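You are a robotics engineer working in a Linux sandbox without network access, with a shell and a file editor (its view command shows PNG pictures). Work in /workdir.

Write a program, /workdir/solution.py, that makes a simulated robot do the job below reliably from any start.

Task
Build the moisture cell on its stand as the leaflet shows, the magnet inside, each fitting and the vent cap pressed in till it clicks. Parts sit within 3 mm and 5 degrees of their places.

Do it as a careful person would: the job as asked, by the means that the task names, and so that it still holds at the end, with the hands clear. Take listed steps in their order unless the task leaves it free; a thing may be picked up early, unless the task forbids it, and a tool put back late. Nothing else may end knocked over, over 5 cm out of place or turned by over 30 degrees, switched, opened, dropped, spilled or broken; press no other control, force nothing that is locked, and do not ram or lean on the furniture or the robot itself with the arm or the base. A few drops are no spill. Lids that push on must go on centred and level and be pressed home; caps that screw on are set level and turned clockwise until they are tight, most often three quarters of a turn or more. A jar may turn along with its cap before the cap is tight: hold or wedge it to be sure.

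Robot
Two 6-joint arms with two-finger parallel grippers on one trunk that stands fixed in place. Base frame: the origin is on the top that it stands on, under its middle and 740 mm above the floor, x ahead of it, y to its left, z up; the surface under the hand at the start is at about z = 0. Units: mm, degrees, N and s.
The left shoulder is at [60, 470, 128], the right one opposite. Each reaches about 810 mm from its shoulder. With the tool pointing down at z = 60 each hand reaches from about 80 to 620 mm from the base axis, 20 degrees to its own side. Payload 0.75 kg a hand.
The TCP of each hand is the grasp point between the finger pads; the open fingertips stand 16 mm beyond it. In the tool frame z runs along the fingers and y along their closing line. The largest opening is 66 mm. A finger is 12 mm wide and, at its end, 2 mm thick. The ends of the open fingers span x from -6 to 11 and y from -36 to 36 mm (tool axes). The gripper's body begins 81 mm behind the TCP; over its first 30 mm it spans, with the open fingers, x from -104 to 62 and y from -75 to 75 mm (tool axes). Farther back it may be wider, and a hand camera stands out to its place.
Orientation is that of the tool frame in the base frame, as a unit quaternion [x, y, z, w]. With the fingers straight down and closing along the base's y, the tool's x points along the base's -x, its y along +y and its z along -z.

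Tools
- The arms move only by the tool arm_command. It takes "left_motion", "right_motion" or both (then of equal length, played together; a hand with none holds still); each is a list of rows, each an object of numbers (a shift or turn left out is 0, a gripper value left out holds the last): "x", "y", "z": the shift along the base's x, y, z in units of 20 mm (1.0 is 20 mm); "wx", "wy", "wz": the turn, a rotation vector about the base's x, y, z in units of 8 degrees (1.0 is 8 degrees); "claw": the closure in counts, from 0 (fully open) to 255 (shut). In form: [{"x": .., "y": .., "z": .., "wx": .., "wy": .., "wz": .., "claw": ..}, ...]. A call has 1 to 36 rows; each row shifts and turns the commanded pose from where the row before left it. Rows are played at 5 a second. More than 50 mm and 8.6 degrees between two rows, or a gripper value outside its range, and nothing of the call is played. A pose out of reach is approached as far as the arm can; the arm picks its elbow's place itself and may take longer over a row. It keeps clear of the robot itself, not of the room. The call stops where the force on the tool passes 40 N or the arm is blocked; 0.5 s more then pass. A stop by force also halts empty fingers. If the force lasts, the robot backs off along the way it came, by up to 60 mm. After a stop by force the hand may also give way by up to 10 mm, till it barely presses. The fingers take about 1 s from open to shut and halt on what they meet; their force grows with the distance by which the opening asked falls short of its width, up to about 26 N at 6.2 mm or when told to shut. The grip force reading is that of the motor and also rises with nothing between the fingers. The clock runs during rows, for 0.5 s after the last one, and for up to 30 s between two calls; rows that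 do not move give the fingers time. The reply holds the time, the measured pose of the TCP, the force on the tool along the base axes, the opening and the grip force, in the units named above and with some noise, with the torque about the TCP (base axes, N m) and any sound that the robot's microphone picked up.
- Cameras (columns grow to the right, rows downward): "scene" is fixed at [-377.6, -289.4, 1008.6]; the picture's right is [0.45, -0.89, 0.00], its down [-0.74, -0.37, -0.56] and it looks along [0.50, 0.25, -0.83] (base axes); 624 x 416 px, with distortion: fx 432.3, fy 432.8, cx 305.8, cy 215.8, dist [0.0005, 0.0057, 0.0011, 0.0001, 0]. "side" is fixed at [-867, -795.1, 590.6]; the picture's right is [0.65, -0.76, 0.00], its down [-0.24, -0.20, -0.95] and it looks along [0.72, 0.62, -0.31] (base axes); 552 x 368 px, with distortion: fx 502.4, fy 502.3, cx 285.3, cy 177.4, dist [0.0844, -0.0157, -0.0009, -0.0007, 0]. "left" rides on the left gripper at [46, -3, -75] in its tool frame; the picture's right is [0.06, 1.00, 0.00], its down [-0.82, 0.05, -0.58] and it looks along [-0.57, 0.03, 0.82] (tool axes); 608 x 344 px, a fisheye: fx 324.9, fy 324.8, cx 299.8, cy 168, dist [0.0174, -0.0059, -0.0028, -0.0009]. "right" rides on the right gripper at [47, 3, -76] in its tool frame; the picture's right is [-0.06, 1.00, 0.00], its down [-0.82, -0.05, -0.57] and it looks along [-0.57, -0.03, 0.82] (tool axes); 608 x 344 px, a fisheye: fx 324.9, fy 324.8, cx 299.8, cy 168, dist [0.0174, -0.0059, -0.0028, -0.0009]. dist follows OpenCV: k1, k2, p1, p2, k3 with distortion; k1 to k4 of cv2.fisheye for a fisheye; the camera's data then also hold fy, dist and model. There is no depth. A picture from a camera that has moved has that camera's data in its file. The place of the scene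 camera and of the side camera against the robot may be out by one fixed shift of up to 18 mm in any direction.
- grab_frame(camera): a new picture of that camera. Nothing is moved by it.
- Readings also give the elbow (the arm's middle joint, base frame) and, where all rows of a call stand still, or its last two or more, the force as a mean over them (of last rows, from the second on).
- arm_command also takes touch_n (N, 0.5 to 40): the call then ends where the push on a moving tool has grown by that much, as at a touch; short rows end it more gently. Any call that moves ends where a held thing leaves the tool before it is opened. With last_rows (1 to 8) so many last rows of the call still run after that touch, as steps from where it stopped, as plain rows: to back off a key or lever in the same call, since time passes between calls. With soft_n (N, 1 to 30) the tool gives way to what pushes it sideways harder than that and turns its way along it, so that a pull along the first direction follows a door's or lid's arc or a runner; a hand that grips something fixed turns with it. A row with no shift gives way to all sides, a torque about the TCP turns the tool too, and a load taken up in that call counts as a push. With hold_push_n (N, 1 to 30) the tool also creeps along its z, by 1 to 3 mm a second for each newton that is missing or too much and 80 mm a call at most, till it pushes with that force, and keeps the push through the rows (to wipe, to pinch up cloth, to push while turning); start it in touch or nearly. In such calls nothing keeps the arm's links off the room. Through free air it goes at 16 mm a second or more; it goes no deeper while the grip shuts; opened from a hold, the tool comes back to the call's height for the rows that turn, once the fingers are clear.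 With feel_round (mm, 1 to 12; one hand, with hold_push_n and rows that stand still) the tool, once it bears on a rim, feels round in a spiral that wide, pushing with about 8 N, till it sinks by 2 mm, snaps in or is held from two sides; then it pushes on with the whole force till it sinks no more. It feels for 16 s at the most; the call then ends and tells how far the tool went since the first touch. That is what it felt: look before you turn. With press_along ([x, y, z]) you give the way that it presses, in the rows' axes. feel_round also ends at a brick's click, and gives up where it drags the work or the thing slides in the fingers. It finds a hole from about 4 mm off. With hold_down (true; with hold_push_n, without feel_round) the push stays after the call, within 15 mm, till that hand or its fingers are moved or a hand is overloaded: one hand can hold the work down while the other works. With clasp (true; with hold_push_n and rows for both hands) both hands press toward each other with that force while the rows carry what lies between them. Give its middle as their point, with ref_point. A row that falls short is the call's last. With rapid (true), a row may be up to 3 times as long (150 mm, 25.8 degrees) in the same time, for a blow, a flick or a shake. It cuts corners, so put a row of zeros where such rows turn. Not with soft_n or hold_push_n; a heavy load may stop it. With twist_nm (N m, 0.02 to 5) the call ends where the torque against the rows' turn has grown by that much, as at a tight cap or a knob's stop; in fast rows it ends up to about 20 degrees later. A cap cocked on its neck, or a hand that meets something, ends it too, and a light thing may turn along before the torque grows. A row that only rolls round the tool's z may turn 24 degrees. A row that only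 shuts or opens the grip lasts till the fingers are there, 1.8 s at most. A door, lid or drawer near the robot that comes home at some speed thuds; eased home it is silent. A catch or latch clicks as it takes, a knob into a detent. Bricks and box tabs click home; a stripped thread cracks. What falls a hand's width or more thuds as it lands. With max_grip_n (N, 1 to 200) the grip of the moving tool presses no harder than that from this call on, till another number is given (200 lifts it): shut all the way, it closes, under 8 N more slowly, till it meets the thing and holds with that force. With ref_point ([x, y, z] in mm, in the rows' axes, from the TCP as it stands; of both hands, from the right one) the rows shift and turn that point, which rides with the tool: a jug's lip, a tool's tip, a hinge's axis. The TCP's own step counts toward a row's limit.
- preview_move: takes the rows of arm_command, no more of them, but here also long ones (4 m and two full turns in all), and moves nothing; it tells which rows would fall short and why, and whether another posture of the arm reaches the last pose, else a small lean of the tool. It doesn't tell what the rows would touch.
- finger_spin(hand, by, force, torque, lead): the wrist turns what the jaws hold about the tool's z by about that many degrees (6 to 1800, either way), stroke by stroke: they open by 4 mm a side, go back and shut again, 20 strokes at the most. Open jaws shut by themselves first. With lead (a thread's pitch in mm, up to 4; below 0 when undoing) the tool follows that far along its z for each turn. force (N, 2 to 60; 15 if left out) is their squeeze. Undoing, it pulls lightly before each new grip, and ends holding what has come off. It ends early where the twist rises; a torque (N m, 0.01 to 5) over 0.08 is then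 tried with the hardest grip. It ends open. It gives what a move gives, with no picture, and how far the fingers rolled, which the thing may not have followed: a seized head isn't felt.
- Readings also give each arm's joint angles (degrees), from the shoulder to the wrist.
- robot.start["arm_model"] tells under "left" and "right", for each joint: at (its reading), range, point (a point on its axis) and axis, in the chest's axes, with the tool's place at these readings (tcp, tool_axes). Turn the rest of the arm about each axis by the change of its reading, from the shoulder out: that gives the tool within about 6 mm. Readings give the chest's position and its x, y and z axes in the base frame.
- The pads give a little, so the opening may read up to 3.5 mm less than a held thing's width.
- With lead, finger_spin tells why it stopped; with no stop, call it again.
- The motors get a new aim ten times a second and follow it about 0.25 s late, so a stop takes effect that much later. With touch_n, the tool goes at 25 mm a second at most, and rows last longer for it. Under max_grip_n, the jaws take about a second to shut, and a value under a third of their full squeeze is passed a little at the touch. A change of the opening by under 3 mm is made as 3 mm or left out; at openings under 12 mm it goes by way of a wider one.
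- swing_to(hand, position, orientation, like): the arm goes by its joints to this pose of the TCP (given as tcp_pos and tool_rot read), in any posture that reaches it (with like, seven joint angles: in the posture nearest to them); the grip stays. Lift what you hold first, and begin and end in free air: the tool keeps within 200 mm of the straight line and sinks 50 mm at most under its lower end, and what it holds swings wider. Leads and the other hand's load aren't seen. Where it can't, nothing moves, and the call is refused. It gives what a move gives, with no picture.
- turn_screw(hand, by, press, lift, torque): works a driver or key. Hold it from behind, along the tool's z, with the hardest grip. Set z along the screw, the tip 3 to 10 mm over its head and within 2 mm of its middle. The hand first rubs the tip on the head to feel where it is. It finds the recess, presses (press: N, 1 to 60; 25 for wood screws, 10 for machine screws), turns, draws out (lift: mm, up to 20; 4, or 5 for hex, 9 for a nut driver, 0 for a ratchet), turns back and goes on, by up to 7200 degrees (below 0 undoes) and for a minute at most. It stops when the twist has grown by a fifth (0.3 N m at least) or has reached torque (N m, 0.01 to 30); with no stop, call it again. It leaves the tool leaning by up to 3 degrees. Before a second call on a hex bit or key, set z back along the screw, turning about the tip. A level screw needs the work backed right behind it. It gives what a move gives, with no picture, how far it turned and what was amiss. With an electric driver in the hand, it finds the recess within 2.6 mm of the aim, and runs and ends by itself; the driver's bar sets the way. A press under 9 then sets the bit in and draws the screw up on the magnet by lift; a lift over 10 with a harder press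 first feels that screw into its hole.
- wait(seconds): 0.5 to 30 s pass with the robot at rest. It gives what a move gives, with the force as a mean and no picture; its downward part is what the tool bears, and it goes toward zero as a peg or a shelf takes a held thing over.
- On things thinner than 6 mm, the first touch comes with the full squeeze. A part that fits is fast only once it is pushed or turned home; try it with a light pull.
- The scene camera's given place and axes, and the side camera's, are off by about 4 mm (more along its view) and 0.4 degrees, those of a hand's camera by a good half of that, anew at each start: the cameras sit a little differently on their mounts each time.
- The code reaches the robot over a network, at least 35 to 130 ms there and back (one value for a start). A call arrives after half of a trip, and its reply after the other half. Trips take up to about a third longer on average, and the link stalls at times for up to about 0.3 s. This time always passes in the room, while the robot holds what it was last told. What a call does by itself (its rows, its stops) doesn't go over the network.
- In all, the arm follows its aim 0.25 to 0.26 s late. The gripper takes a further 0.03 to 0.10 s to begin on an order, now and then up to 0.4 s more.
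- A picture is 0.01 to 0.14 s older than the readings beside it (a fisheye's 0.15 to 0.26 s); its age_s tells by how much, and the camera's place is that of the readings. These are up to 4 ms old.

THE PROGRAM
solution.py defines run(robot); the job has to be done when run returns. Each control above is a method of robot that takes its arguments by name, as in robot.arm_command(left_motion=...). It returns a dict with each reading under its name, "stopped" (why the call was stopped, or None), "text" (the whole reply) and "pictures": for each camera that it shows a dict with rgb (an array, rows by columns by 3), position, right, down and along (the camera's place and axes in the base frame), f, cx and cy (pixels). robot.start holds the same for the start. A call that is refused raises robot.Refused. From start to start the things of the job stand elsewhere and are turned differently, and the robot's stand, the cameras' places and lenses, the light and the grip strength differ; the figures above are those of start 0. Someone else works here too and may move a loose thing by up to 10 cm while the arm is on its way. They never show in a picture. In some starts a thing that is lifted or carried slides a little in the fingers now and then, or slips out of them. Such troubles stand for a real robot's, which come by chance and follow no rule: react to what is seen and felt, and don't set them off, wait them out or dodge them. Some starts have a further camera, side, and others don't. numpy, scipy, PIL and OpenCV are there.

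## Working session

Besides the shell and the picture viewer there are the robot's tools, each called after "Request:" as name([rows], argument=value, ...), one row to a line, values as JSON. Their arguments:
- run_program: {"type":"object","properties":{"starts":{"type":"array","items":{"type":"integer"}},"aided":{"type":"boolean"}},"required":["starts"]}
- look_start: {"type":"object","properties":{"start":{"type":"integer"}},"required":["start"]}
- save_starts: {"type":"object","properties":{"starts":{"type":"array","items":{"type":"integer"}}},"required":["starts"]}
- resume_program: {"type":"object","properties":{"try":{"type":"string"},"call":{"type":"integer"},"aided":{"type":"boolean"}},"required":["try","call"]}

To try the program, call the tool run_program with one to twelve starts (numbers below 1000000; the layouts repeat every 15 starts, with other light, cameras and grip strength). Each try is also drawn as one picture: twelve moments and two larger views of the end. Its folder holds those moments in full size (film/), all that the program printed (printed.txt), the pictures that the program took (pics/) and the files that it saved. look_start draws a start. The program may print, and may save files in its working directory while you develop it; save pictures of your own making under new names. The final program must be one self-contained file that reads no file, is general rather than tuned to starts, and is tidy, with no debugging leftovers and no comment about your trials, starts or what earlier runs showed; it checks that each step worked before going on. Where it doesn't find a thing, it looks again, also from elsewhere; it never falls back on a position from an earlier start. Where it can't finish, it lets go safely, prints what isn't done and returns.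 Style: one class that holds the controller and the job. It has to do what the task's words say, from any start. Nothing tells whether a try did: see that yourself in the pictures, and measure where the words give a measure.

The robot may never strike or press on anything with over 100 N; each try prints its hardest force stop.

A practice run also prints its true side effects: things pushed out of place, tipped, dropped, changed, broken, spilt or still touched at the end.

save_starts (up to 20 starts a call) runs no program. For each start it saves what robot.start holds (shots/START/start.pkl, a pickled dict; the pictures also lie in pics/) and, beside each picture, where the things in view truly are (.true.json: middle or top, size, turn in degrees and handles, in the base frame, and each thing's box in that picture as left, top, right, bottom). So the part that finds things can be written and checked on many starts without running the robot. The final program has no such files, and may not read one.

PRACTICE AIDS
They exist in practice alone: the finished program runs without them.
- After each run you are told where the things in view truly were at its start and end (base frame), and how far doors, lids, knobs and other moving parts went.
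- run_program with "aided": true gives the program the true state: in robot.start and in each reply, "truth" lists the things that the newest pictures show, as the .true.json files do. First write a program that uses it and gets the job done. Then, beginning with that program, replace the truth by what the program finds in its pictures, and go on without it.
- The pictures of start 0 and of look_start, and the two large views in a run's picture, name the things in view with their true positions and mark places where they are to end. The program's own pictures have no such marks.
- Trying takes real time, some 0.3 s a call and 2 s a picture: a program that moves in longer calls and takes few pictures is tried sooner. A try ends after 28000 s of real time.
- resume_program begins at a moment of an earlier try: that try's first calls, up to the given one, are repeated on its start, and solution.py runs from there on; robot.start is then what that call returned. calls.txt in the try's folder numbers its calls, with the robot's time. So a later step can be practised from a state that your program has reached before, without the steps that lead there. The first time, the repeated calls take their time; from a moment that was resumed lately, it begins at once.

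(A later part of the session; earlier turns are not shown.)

View /workdir/v/m.png

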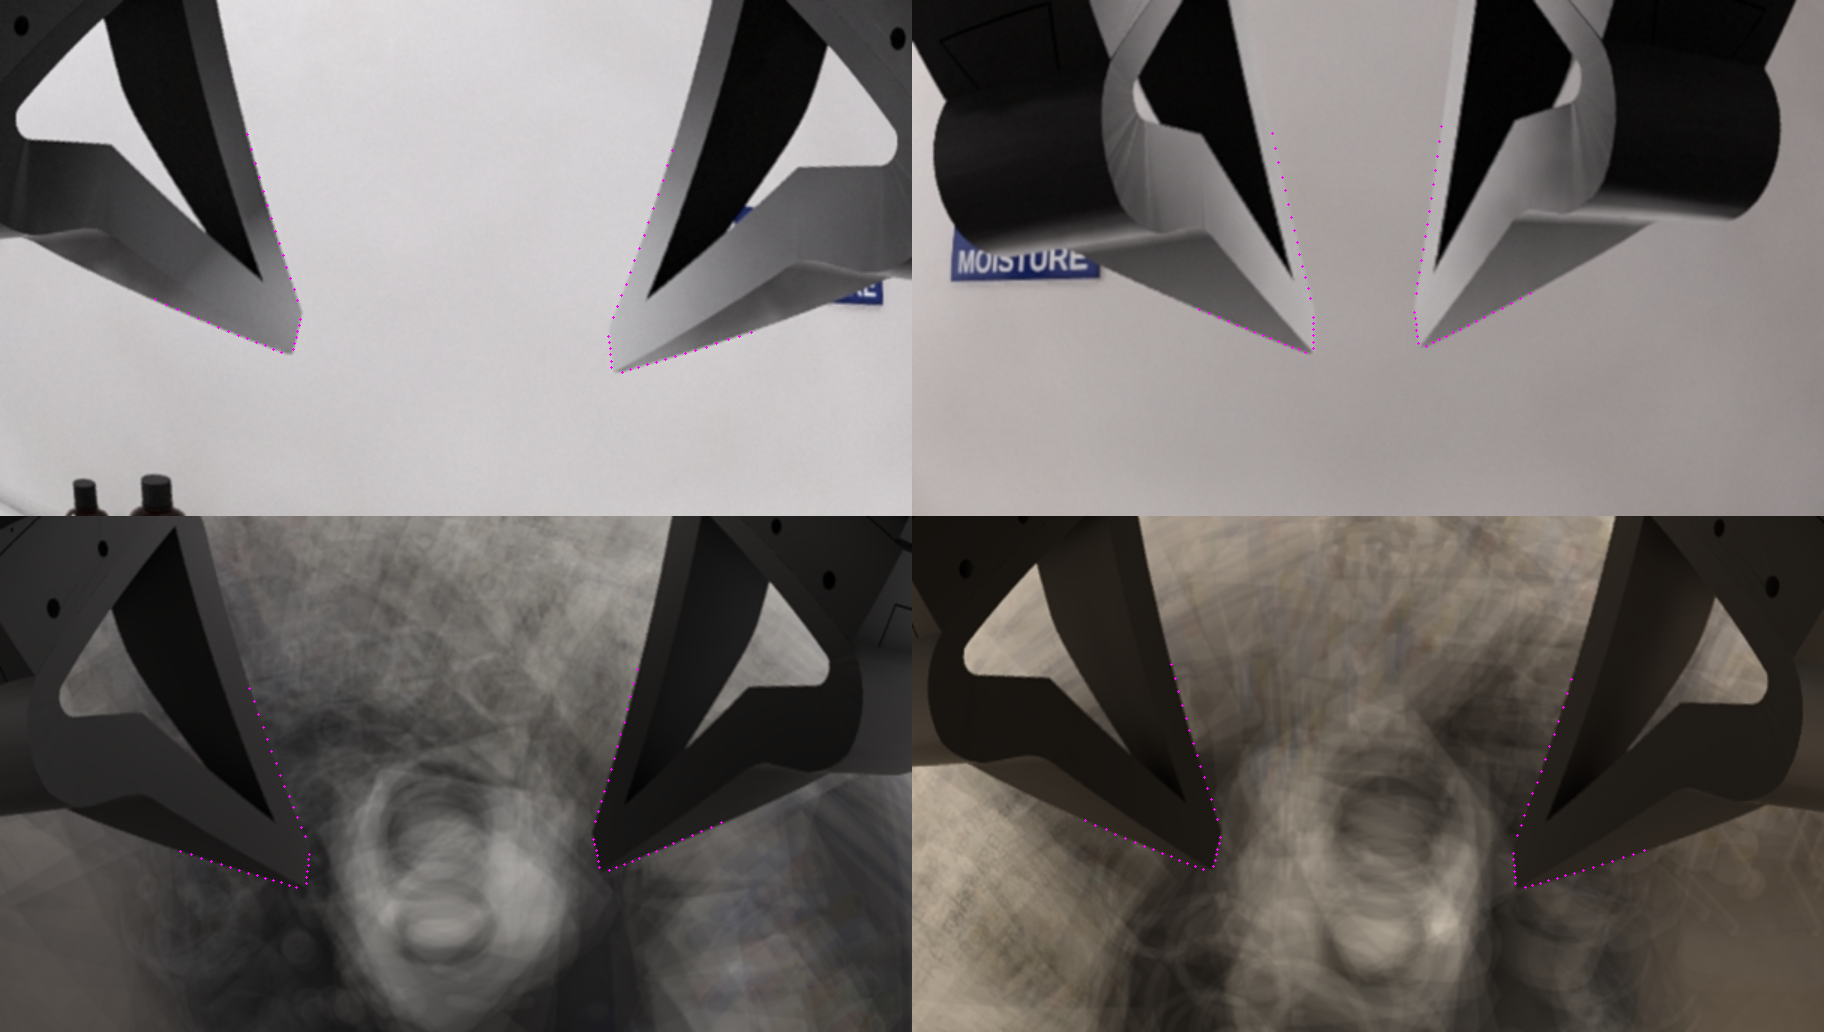

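```bash
cd /workdir; ls; cat dev.py; cat cam.py
```

```text
__pycache__
cam.py
dev.py
dumptruth.py
m_cal.py
m_cal2.py
m_cal3.py
m_fing.py
m_lid.py
m_st.py
m_st2.py
m_steps.py
m_ves.py
meas.py
mont.py
mont2.py
pics
runs
shots
solution.py
start0
v
import numpy as np, pickle, time, os
from scipy.spatial.transform import Rotation as Rot
np.set_printoptions(precision=2,suppress=True,linewidth=160)
DOWN=np.array([[-1,0,0],[0,1,0],[0,0,-1.]])
def rz(a): return Rot.from_euler('z',a,degrees=True).as_matrix()
def ry(a): return Rot.from_euler('y',a,degrees=True).as_matrix()
def rx(a): return Rot.from_euler('x',a,degrees=True).as_matrix()
def ori(yaw,pitch=0):
    "yaw: heading of tool -x; pitch>0: fingers lean forward along the heading"
    return rz(yaw)@ry(-pitch)@DOWN
class Dev:
    def __init__(s,robot):
        s.r=robot; s.last=robot.start; s.log=[]
        s.cmd={h:s.pose(h) for h in('left','right')}
    def pose(s,h):
        return np.array(s.last[h+'_tcp_pos'],float),Rot.from_quat(s.last[h+'_tool_rot']).as_matrix()
    def rows(s,h,p,R,step=40,claw=None,rest=0):
        p0,R0=s.cmd[h]
        d=np.array(p,float)-p0; w=Rot.from_matrix(R@R0.T).as_rotvec(degrees=True)
        n=int(max(1,np.ceil(np.linalg.norm(d)/step),np.ceil(np.linalg.norm(w)/8)))
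        row=dict(zip(('x','y','z','wx','wy','wz'),map(float,list(d/n/20)+list(w/n/8))))
        if claw is not None: row['claw']=claw
        return [dict(row) for _ in range(n)]+[{'x':0.0}]*rest
    def go(s,h,p,R=None,step=40,claw=None,rest=0,quiet=False,**kw):
        if R is None: R=s.cmd[h][1]
        rows=s.rows(h,p,R,step,claw,rest)
        t=time.time()
        while rows:
            s.last=s.r.arm_command(**{h+'_motion':rows[:36]},**kw); rows=rows[36:]
        s.cmd[h]=(np.array(p,float),R)
        pm,Rm=s.pose(h)
        if not quiet: print(h,'go',np.array(p),'err',pm-p,Rot.from_matrix(Rm@R.T).as_rotvec(degrees=True),'F',s.last[h+'_ft_force'],'op',s.last[h+'_opening'],'stop',s.last['stopped'],'t',s.last['time_s'],'pics',list(s.last.get('pictures',{})),'%.1fs'%(time.time()-t))
        return s.last
    def snap(s,cam,tag=''):
        t=time.time()
        r=s.r.grab_frame(camera=cam)
        s.log.append(dict(tag=tag,cam=cam,pic=r['pictures'][cam],read={k:v for k,v in s.last.items() if k not in('pictures','text')},truth=r.get('truth')))
        return r
    def save(s,name='log.pkl'):
        pickle.dump(s.log,open(name,'wb'))
CAMP={'left':np.array([46,-3,-75.]),'right':np.array([47,3,-76.])}
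def look_pose(h,target,dist,yaw,pitch=0,off=28):
    "TCP pose that puts target at 'off' degrees from the tool axis, dist from the camera"
    R=ori(yaw,pitch); a=np.radians(off)
    v=CAMP[h]+dist*np.array([-np.sin(a),0,np.cos(a)])
    return np.array(target,float)-R@v,R
import numpy as np, cv2
class Cam:
    def __init__(s,p):
        s.p=np.array(p['position'],float); R=np.array([p['right'],p['down'],p['along']],float).T
        u,_,vt=np.linalg.svd(R); s.R=u@vt
        s.fx=p['f'];s.fy=p.get('fy',p['f']);s.cx=p['cx'];s.cy=p['cy'];s.k=np.array(p['dist'],float);s.fish=p['model']=='fisheye'; s.rgb=p.get('rgb')
    def projc(s,Q):
        Q=np.asarray(Q,float)
        if s.fish:
            r=np.hypot(Q[...,0],Q[...,1])+1e-12; t=np.arctan2(r,Q[...,2]); t2=t*t
            td=t*(1+t2*(s.k[0]+t2*(s.k[1]+t2*(s.k[2]+t2*s.k[3]))))
            x=Q[...,0]/r*td;y=Q[...,1]/r*td
        else:
            a=Q[...,0]/Q[...,2];b=Q[...,1]/Q[...,2];r2=a*a+b*b;k=s.k
            g=1+r2*(k[0]+r2*(k[1]+r2*k[4]))
            x=a*g+2*k[2]*a*b+k[3]*(r2+2*a*a);y=b*g+k[2]*(r2+2*b*b)+2*k[3]*a*b
        return np.stack([x*s.fx+s.cx,y*s.fy+s.cy],-1)
    def proj(s,P): return s.projc((np.asarray(P,float)-s.p)@s.R)
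    def rayc(s,uv):
        uv=np.asarray(uv,float);x=(uv[...,0]-s.cx)/s.fx;y=(uv[...,1]-s.cy)/s.fy;k=s.k
        if s.fish:
            td=np.hypot(x,y)+1e-12;t=td.copy()
            for _ in range(8):
                t2=t*t;t=td/(1+t2*(k[0]+t2*(k[1]+t2*(k[2]+t2*k[3]))))
            return np.stack([x/td*np.sin(t),y/td*np.sin(t),np.cos(t)],-1)
        a,b=x.copy(),y.copy()
        for _ in range(8):
            r2=a*a+b*b;g=1+r2*(k[0]+r2*(k[1]+r2*k[4]))
            a,b=(x-2*k[2]*a*b-k[3]*(r2+2*a*a))/g,(y-k[2]*(r2+2*b*b)-2*k[3]*a*b)/g
        d=np.stack([a,b,np.ones_like(a)],-1);return d/np.linalg.norm(d,axis=-1,keepdims=True)
    def ray(s,uv): return s.rayc(uv)@s.R.T
    def onz(s,uv,z):
        d=s.ray(uv);return s.p+d*((z-s.p[2])/d[...,2])[...,None]
def ortho(c,z,x0,x1,y0,y1,res=1.0):
    xs=np.arange(x1,x0,-res);ys=np.arange(y1,y0,-res)
    X,Y=np.meshgrid(xs,ys,indexing='ij');uv=c.proj(np.stack([X,Y,np.full_like(X,z)],-1)).astype(np.float32)
    return cv2.remap(c.rgb,uv[...,0],uv[...,1],cv2.INTER_CUBIC)
```

```bash
cd /workdir; cat meas.py; cat m_cal2.py; cat m_fing.py; cat mont2.py; cat dumptruth.py
```

```text
import numpy as np, cv2, pickle
from cam import *
from scipy.spatial.transform import Rotation as Rot
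from scipy.optimize import least_squares
from scipy.ndimage import map_coordinates, gaussian_filter
from PIL import Image
np.set_printoptions(precision=2,suppress=True,linewidth=160)
def chans(rgb):
    f=rgb.astype(np.float32)
    return {'g':gaussian_filter(f.mean(2),.6),'s':gaussian_filter(f.max(2)-f.min(2),.5),'m':gaussian_filter(f.min(2),.5)}
def circ(c,r,z,a): 
    return np.stack([c[0]+r*np.cos(a),c[1]+r*np.sin(a),z+0*a],-1),np.stack([np.cos(a),np.sin(a),0*a],-1),np.stack([-np.sin(a),np.cos(a),0*a],-1)
def line(a,b,out,n,m=.08):
    t=np.linspace(m,1-m,n)[:,None];a=np.array(a,float);b=np.array(b,float)
    return a+(b-a)*t,np.tile(np.array(out,float),(n,1)),np.tile((b-a)/np.linalg.norm(b-a),(n,1))
def arc(c,r,z,eye,side,n=40,marg=0.15):
    d=eye[:2]-np.array(c[:2]);a0=np.arctan2(d[1],d[0]);h=np.arccos(min(1,r/np.linalg.norm(d)))
    if side=='near': a=a0+np.linspace(-h,h,n)*(1-marg)
    elif side=='far': a=a0+np.pi+np.linspace(-(np.pi-h),np.pi-h,n)*(1-marg)
    else: a=np.linspace(0,2*np.pi,n,endpoint=False)
    return circ(c,r,z,a)
def sides(c,r,z0,z1,eye,n=10):
    d=eye[:2]-np.array(c[:2]);a0=np.arctan2(d[1],d[0]);h=np.arccos(min(1,r/np.linalg.norm(d)))
    o=[]
    for a in(a0-h,a0+h):
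        u=np.array([np.cos(a),np.sin(a),0]);b=np.array([c[0],c[1],0])+r*u
        o.append(line(b+[0,0,z0],b+[0,0,z1],u,n))
    return tuple(np.concatenate(x) for x in zip(*o))
def posed(c,x):
    return c.p+x[:3], Rot.from_rotvec(x[3:6],degrees=True).as_matrix()@c.R
def fmask(cam):
    m=np.zeros((344,608),np.uint8)
    P=[[(0,0),(148,0),(207,205),(203,243),(0,200)],[(608,0),(485,0),(402,218),(402,255),(608,205)]] if cam=='left' else [[(0,0),(138,0),(203,210),(200,242),(0,200)],[(608,0),(475,0),(400,195),(400,232),(608,190)]]
    for p in P: cv2.fillPoly(m,[np.array(p)],1)
    return m[::-1,::-1]
def bundle(views,model,g0,free,sched=(8,5,3,2,2,2),prior=(15,4)):
    g=dict(g0)
    for w in sched:
        obs=[]
        for v in views:
            c=v['c'];p,R=posed(c,v['x']);v['eye']=p.copy();o=[]
            for (P,N,T),ch,pol,bl in model(g,p):
                u=c.projc((P-p)@R);t=c.projc((P+.1*T-p)@R)-u;n=np.stack([-t[:,1],t[:,0]],1);n/=np.linalg.norm(n,axis=1,keepdims=True)
                n*=np.sign(((c.projc((P+.1*N-p)@R)-u)*n).sum(1))[:,None]
                s=np.arange(-w-.5,w+.51,.25);q=u[:,None]+s[None,:,None]*n[:,None]
                I=map_coordinates(v['ch'][ch],[q[...,1],q[...,0]],order=1,mode='nearest')
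                if pol=='ridge': G=I[:,2:-2]-I.min(1,keepdims=True)
                else: G=pol*(I[:,:-4]-I[:,4:])
                k=G.argmax(1);pk=G.max(1);W=np.clip(G-.6*pk[:,None],0,None)*(abs(np.arange(G.shape[1])-k[:,None])<=6)
                d=(W*s[2:-2]).sum(1)/(W.sum(1)+1e-9)
                ok=(pk>(25 if pol=='ridge' else 12))&(k>0)&(k<G.shape[1]-1)&(u[:,0]>3)&(u[:,0]<604)&(u[:,1]>3)&(u[:,1]<340)
                ok&=map_coordinates(v['mask'],[u[:,1],u[:,0]],order=0)==0
                o.append((u+d[:,None]*n,n,ok))
            obs.append(o)
        fr=free if w<=5 else []
        def res(z):
            gg=dict(g);gg.update(zip(fr,z[:len(fr)]));out=[]
            for i,v in enumerate(views):
                x=z[len(fr)+7*i:][:7];p,R=posed(v['c'],x)
                for ((P,N,T),ch,pol,bl),(u,n,ok) in zip(model(gg,v['eye']),obs[i]):
                    out.append((((v['c'].projc((P-p)@R)-u)*n).sum(1)+bl*x[6])[ok])
                out.append(np.r_[x[:3]/prior[0],x[3:6]/prior[1],0]*.3); out.append(np.full(30,(x[6]-.2)*1.0))
            return np.concatenate(out)
        z=np.r_[[g[k] for k in fr],np.concatenate([v['x'] for v in views])]
        r=least_squares(res,z,loss='cauchy',f_scale=max(.3,w/6),max_nfev=15)
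        g.update(zip(fr,r.x))
        for i,v in enumerate(views): v['x']=r.x[len(fr)+7*i:][:7];v['obs']=obs[i]
    print({k:round(float(g[k]),2) for k in free},'med',np.median(abs(r.fun)))
    return g
def coarse(v,model,g,rng=45):
    c=v['c'];best=None
    gy,gx=np.gradient(gaussian_filter(v['ch']['g'],2.0));m=np.hypot(gx,gy);gx=gx/(m+4)*(1-v['mask']);gy=gy/(m+4)*(1-v['mask'])
    for roll in(-4,-2,0,2,4):
      for dz in(-10,0,10):
        R=Rot.from_rotvec(c.R[:,2]*roll,degrees=True).as_matrix()@c.R;p=c.p+c.R[:,2]*dz;U=[];NN=[]
        for (P,N,T),ch,pol,bl in model(g,p):
            if ch=='s':continue
            u=c.projc((P-p)@R);t=c.projc((P+.1*T-p)@R)-u;n=np.stack([-t[:,1],t[:,0]],1);n/=np.linalg.norm(n,axis=1,keepdims=True)
            n*=np.sign(((c.projc((P+.1*N-p)@R)-u)*n).sum(1))[:,None];U.append(u);NN.append(-pol*n)
        U=np.concatenate(U);NN=np.concatenate(NN)
        d=np.stack(np.meshgrid(np.arange(-rng,rng+1,2),np.arange(-rng,rng+1,2)),-1).reshape(-1,2)
        q=np.rint(U[None]+d[:,None]).astype(int);X=np.clip(q[...,0],0,607);Y=np.clip(q[...,1],0,343)
        sc=(gx[Y,X]*NN[:,0]+gy[Y,X]*NN[:,1]).sum(1);k=sc.argmax()
        if best is None or sc[k]>best[0]: best=(sc[k],R,p,U.mean(0),d[k])
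    _,R,p,u,d=best
    Rn=R@Rot.align_vectors(c.rayc(u)[None],c.rayc(u+d)[None])[0].as_matrix()
    v['x']=np.r_[p-c.p,Rot.from_matrix(Rn@c.R.T).as_rotvec(degrees=True),0]
def mkviews(L,idx,origin,yaw):
    V=[];Rz=Rot.from_euler('z',yaw,degrees=True).as_matrix()
    for i in idx:
        c=Cam(L[i]['pic']);c.p=Rz.T@(c.p-origin);c.R=Rz.T@c.R
        V.append(dict(i=i,c=c,ch=chans(c.rgb),mask=fmask(L[i]['cam']),x=np.zeros(7),Rz=Rz))
    return V
def show(V,model,g,out,s=3,cols=3,size=200):
    T=[]
    for v in V:
        c=v['c'];p,R=posed(c,v['x']);im=cv2.resize(c.rgb,None,fx=s,fy=s,interpolation=cv2.INTER_CUBIC);A=[]
        for (P,N,_),ch,pol,bl in model(g,p):
            u=c.projc((P-p)@R);A.append(u)
            for q in u: cv2.circle(im,tuple(np.rint((q+.5)*s-.5).astype(int)),1,(255,0,255),-1)
        A=np.concatenate(A);m=(A.min(0)+A.max(0))/2*s
        T.append(cv2.getRectSubPix(im,(size*s,size*s),tuple(map(float,m)))[::-1,::-1])
    while len(T)%cols:T.append(T[0]*0)
    Image.fromarray(np.vstack([np.hstack(T[i:i+cols]) for i in range(0,len(T),cols)])).save(out)
def boxsil(b,eye,n=12):
    "silhouette edges of box b=((x0,x1),(y0,y1),(z0,z1))"
    o=[]
    for ax in range(3):
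        i,j=[k for k in range(3) if k!=ax]
        for si in(0,1):
            for sj in(0,1):
                fi=(eye[i]-b[i][si])*(2*si-1)>0;fj=(eye[j]-b[j][sj])*(2*sj-1)>0
                if fi!=fj:
                    a=np.zeros(3);a[i]=b[i][si];a[j]=b[j][sj];c=a.copy();a[ax]=b[ax][0];c[ax]=b[ax][1]
                    out=np.zeros(3);out[i if not fi else j]=(2*si-1) if not fi else (2*sj-1)
                    o.append(line(a,c,out,n))
    return tuple(np.concatenate(x) for x in zip(*o))
def rbox(b,r,eye,n=12):
    P,N,T=boxsil([(a+r,c-r) for a,c in b],eye,n)
    m=np.cross(T,P-eye);m/=np.linalg.norm(m,axis=1,keepdims=True);m*=np.sign((m*N).sum(1))[:,None]
    return P+r*m,m,T
from meas import *
D=pickle.load(open('v/cal.pkl','rb'))
J=[0,1,3,4,5,6]
def chain(m,q):
    R=np.eye(3);t=np.zeros(3);A=[];P=[]
    for j in J:
        a=R@np.array(m['axis'][j]);a/=np.linalg.norm(a);p=R@np.array(m['point'][j])+t
        r=Rot.from_rotvec(a*(q[j]-m['at'][j]),degrees=True).as_matrix();R=r@R;t=r@(t-p)+p;A.append(a);P.append(p+[0,0,128])
    return np.array(A),np.array(P),R@np.array(m['tcp'])+t+[0,0,128]
for s,d in D.items():
  for h in('left','right'):
    m=d['model'][h];V=[v for v in d['v'] if v['h']==h and v['inl']>90]
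    rows=[];Y=[];ex=[]
    for v in V:
        A,P,tcp=chain(m,v['read'][h+'_joint angles']);ex.append(tcp-v['read'][h+'_tcp_pos'])
        st=np.array([160,{1:0,4:-100}.get(s,100),50.])
        # error as displacement at the stand and rotation
        w=np.radians(v['x'][3:6]);y=np.r_[v['x'][:3]+np.cross(w,st-v['p0']),v['x'][3:6]]
        cols=[np.r_[np.radians(1)*np.cross(a,st-p),a] for a,p in zip(A,P)]
        Rc=v['R0']
        cols+=[np.r_[Rc[:,k],0,0,0] for k in range(3)]+[np.r_[np.radians(1)*np.cross(Rc[:,k],st-v['p0']),Rc[:,k]] for k in range(3)]
        cols+=[np.r_[1,0,0,0,0,0],np.r_[0,1,0,0,0,0],np.r_[0,0,1,0,0,0]]
        com=v['read'][h+'_tcp_pos']+(P[4]-v['read'][h+'_tcp_pos'])*.6
        g=[np.cross(com-p,[0,0,-1])@a/100 for a,p in zip(A,P)]
        cols+=[cols[k]*g[k] for k in(1,2,3,4)]
        cols+=[cols[k]*np.tanh(g[k]*30) for k in(3,4)]
        rows.append(np.array(cols).T);Y.append(y)
    rows=np.array(rows);Y=np.array(Y);W=np.array([1,1,1,3,3,3.])
    print('start',s,h,len(V),'fk err',np.abs(ex).max(0),'raw rms',np.sqrt((Y**2).mean(0)))
    sig=np.r_[[3]*6,[2]*3,[.3]*3,[3]*3,[1]*4,1,1]
    for n in(15,19,21):
        A=np.vstack([(rows[:,:,:n]*W[:,None]).reshape(-1,n),np.diag(1/sig[:n])]);b=np.r_[(Y*W).ravel(),np.zeros(n)]
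        x=np.linalg.lstsq(A,b,rcond=None)[0];r=Y-rows[:,:,:n]@x
        print('  ',n,'res',np.sqrt((r**2).mean(0)),'q',x[:6],'cam',x[6:12],'st',x[12:15],x[15:])
from meas import *
CP={'left':np.array([47.05,-2.8,-75.7]),'right':np.array([47.05,2.8,-75.7])}
def toolcam(e):
    c=Cam(e['pic']);h=e['cam'];R=Rot.from_quat(e['read'][h+'_tool_rot']).as_matrix()
    c.p=R.T@(c.p-e['read'][h+'_tcp_pos']);c.R=R.T@c.R;return c
L=pickle.load(open('runs/006_start1/log.pkl','rb'))
def px(x,y): return np.array([607-(x+.5)/1.5+.5,343-(y+.5)/1.5+.5])
pts={'tipnear':[(0,293,354),(0,615,373),(3,396,362),(3,508,371)],'tipfar':[(0,301,313),(0,610,329),(3,402,320),(3,507,327)],
'hole':[(0,264,282),(0,646,301),(3,376,289),(3,526,297)],'knee':[(0,104,229),(0,799,259),(3,263,233),(3,610,252)],'kneein':[(0,112,146),(0,798,167),(3,271,133),(3,612,145)]}
for k,P in pts.items():
    def res(z):
        o=[]
        for i,x,y in P:
            c=toolcam(L[i]);s=1 if x<456 else -1;op=L[i]['read']['left_opening']
            o+=list(c.proj(np.array([z[0],z[3]+s*(z[1]+op/2),z[2]]))-px(x,y))
        return o
    r=least_squares(res,[0,0,10,0]);print(k,r.x,r.fun)
print(toolcam(L[0]).p,toolcam(L[7]).p)
def model(g,op):
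    o=[]
    for s in(1,-1):
        v=lambda x,y,z:np.array([x,s*(y+op/2),z])
        A=v(g['ax'],g['ay'],g['az']);B=v(g['bx'],g['by'],g['bz'])
        o.append((line(A,v(g['cx'],g['cy'],-14),(1,s,1),14),'g',-1,-1))
        o.append((line(A,B,(0,-s,1),6,.15),'g',-1,-1))
        o.append((line(B,v(g['dx'],g['dy'],-24),(-1,-s,0),14),'g',-1,-1))
    return o
g=dict(ax=6,ay=0,az=16,bx=-5,by=0,bz=16,cx=6,cy=20,dx=-18,dy=2)
T=[]
for i in(0,3,7,10):
    c=toolcam(L[i]);im=cv2.resize(c.rgb,None,fx=1.5,fy=1.5)
    for (P,_,_),*_ in model(g,L[i]['read'][L[i]['cam']+'_opening']):
        for q in c.proj(P): cv2.circle(im,tuple(np.rint((q+.5)*1.5-.5).astype(int)),1,(255,0,255),-1)
    T.append(im[::-1,::-1])
Image.fromarray(np.vstack([np.hstack(T[:2]),np.hstack(T[2:])])).save('v/m.png')
for s in range(6):
    d=pickle.load(open(f'shots/{s}/start.pkl','rb'))
    print(s,[ (toolcam(dict(pic=d['pictures'][h],cam=h,read=d)).p,toolcam(dict(pic=d['pictures'][h],cam=h,read=d)).R[:,2]*100) for h in('left','right')])
print([toolcam(e).p for e in L[:14:3]])
G=[]
for s in(1,4):
    L=pickle.load(open(f'runs/006_start{s}/log.pkl','rb'))
    for h in('left','right'):
        V=[]
        for e in L:
            if e['cam']==h and e['read'][h+'_opening']>10:
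                c=toolcam(e);c.p=CP[h].copy();V.append(dict(c=c,ch=chans(c.rgb),op=e['read'][h+'_opening']))
        G.append(dict(V=V,t=np.zeros(3),name=(s,h)))
for s in(1,4,5,9):
    L=pickle.load(open(f'runs/005_start{s}/log.pkl','rb'))
    for h in('left','right'):
        E=[e for e in L if e['cam']==h];c=toolcam(E[0]);c.p=CP[h].copy();c.rgb=np.mean([e['pic']['rgb'] for e in E],0).astype(np.uint8)
        G.append(dict(V=[dict(c=c,ch=chans(c.rgb),op=66)],t=np.zeros(3),name=(s,h,'avg')))
g=dict(ax=8,ay=0,az=15,bx=-1,by=0,bz=14,cx=14,cy=18,dx=-14,dy=1)
def nrm(c,P,N,T,p):
    u=c.projc((P-p)@c.R);t=c.projc((P+.1*T-p)@c.R)-u;n=np.stack([-t[:,1],t[:,0]],1);n/=np.linalg.norm(n,axis=1,keepdims=True)
    n*=np.sign(((c.projc((P+.1*N-p)@c.R)-u)*n).sum(1))[:,None];return u,n
def search(gr):
    grid=np.stack(np.meshgrid(*[np.arange(-9,9.1,.75)]*3),-1).reshape(-1,3);sc=0
    for v in gr['V']:
        c=v['c'];P,N,T=[np.concatenate(x) for x in zip(*[m[0] for m in model(g,v['op'])])];u,n=nrm(c,P,N,T,c.p)
        gy,gx=np.gradient(gaussian_filter(v['ch']['g'],1.2));m=np.hypot(gx,gy)+1.5;gx/=m;gy/=m
        q=np.rint(c.proj(P[None]-grid[:,None])).astype(int);X=np.clip(q[...,0],0,607);Y=np.clip(q[...,1],0,343)
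        sc=sc+(gx[Y,X]*n[:,0]+gy[Y,X]*n[:,1]).mean(1)
    gr['t']=grid[sc.argmax()]
g=dict(ax=8.5,ay=0,az=15,bx=-1,by=0,bz=14,cx=15,cy=17,dx=-16,dy=3.5)
for w in(4,3,2,3,2,2):
    if w>=3:
        for gr in G: search(gr)
    obs=[]
    for k,gr in enumerate(G):
        for v in gr['V']:
            c=v['c'];P,N,T=[np.concatenate(x) for x in zip(*[m[0] for m in model(g,v['op'])])]
            u,n=nrm(c,P,N,T,c.p+gr['t']);s=np.arange(-w-.5,w+.51,.25);q=u[:,None]+s[None,:,None]*n[:,None]
            I=map_coordinates(v['ch']['g'],[q[...,1],q[...,0]],order=1,mode='nearest');Gd=I[:,4:]-I[:,:-4]
            kk=Gd.argmax(1)
            obs.append((k,v,u+s[2:-2][kk][:,None]*n,n,Gd.max(1)>3))
    keys=[k for k in g if k not in('ay',)]
    def res(z):
        gg=dict(g);gg.update(zip(keys,z));t=z[len(keys):].reshape(-1,3);o=[t.ravel()*.1]
        for k,v,u,n,ok in obs:
            c=v['c'];P=np.concatenate([m[0][0] for m in model(gg,v['op'])]);o.append(((c.projc((P-c.p-t[k])@c.R)-u)*n).sum(1)[ok])
        return np.concatenate(o)
    r=least_squares(res,np.r_[[g[k] for k in keys],np.concatenate([x['t'] for x in G])],loss='soft_l1',f_scale=.5,max_nfev=20)
    g.update(zip(keys,r.x))
    for k,x in enumerate(G):x['t']=r.x[len(keys)+3*k:][:3]
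print({k:round(float(v),2) for k,v in g.items()},np.median(abs(r.fun)))
for x in G: print(x['name'],x['t'],'cam',x['t']@x['V'][0]['c'].R)
T=[]
for k,i in((0,0),(1,3),(7,0),(10,0)):
    v=G[k]['V'][i];c=v['c'];im=cv2.resize(c.rgb,None,fx=1.5,fy=1.5)
    for (P,_,_),*_ in model(g,v['op']):
        for q in c.proj(P-G[k]['t']): cv2.circle(im,tuple(np.rint((q+.5)*1.5-.5).astype(int)),1,(255,0,255),-1)
    T.append(im[::-1,::-1])
Image.fromarray(np.vstack([np.hstack(T[:2]),np.hstack(T[2:])])).save('v/m.png')
import sys,pickle
from PIL import Image, ImageDraw
import argparse
p=argparse.ArgumentParser();p.add_argument('log');p.add_argument('idx',nargs='*',type=int);p.add_argument('-o',default='v/m.png');p.add_argument('-c',type=int,default=2);p.add_argument('-s',type=float,default=1.5);p.add_argument('--crop',default=None);p.add_argument('--norot',action='store_true');p.add_argument('-t',default=None)
a=p.parse_args()
L=pickle.load(open(a.log,'rb'))
ims=[]
for i in (a.idx or range(len(L))):
    if a.t and not any(t in L[i]['tag'] for t in a.t.split(',')): continue
    im=Image.fromarray(L[i]['pic']['rgb'])
    if a.crop: im=im.crop(tuple(map(int,a.crop.split(','))))
    if L[i]['cam'] in('left','right') and not a.norot: im=im.rotate(180)
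    im=im.resize((int(im.width*a.s),int(im.height*a.s)),Image.BICUBIC)
    ImageDraw.Draw(im).text((3,3),f"{i} {L[i]['tag']}",fill=(255,255,0)); ims.append(im)
w=max(i.width for i in ims);h=max(i.height for i in ims)
M=Image.new('RGB',(w*a.c,h*((len(ims)+a.c-1)//a.c)))
for k,i in enumerate(ims): M.paste(i,((k%a.c)*w,(k//a.c)*h))
M.save(a.o)
import json,glob,sys,pickle
for s in range(15):
    seen={}
    for f in sorted(glob.glob(f'shots/{s}/pics/*.true.json')):
        for t in json.load(open(f))['things']:
            seen[(t['name'],tuple(t['centre']))]=t
    print('start',s, sorted(x.split('/')[-1] for x in glob.glob(f'shots/{s}/pics/*.png')))
    for k,t in sorted(seen.items()):
        if 'bottle' in t['name']: continue
        print('  ',t['name'],t['centre'],t['size'],t['yaw'],t['tilt'],{a:b for a,b in t.items() if a not in('name','centre','size','yaw','tilt','box','foot_top_z')})
```

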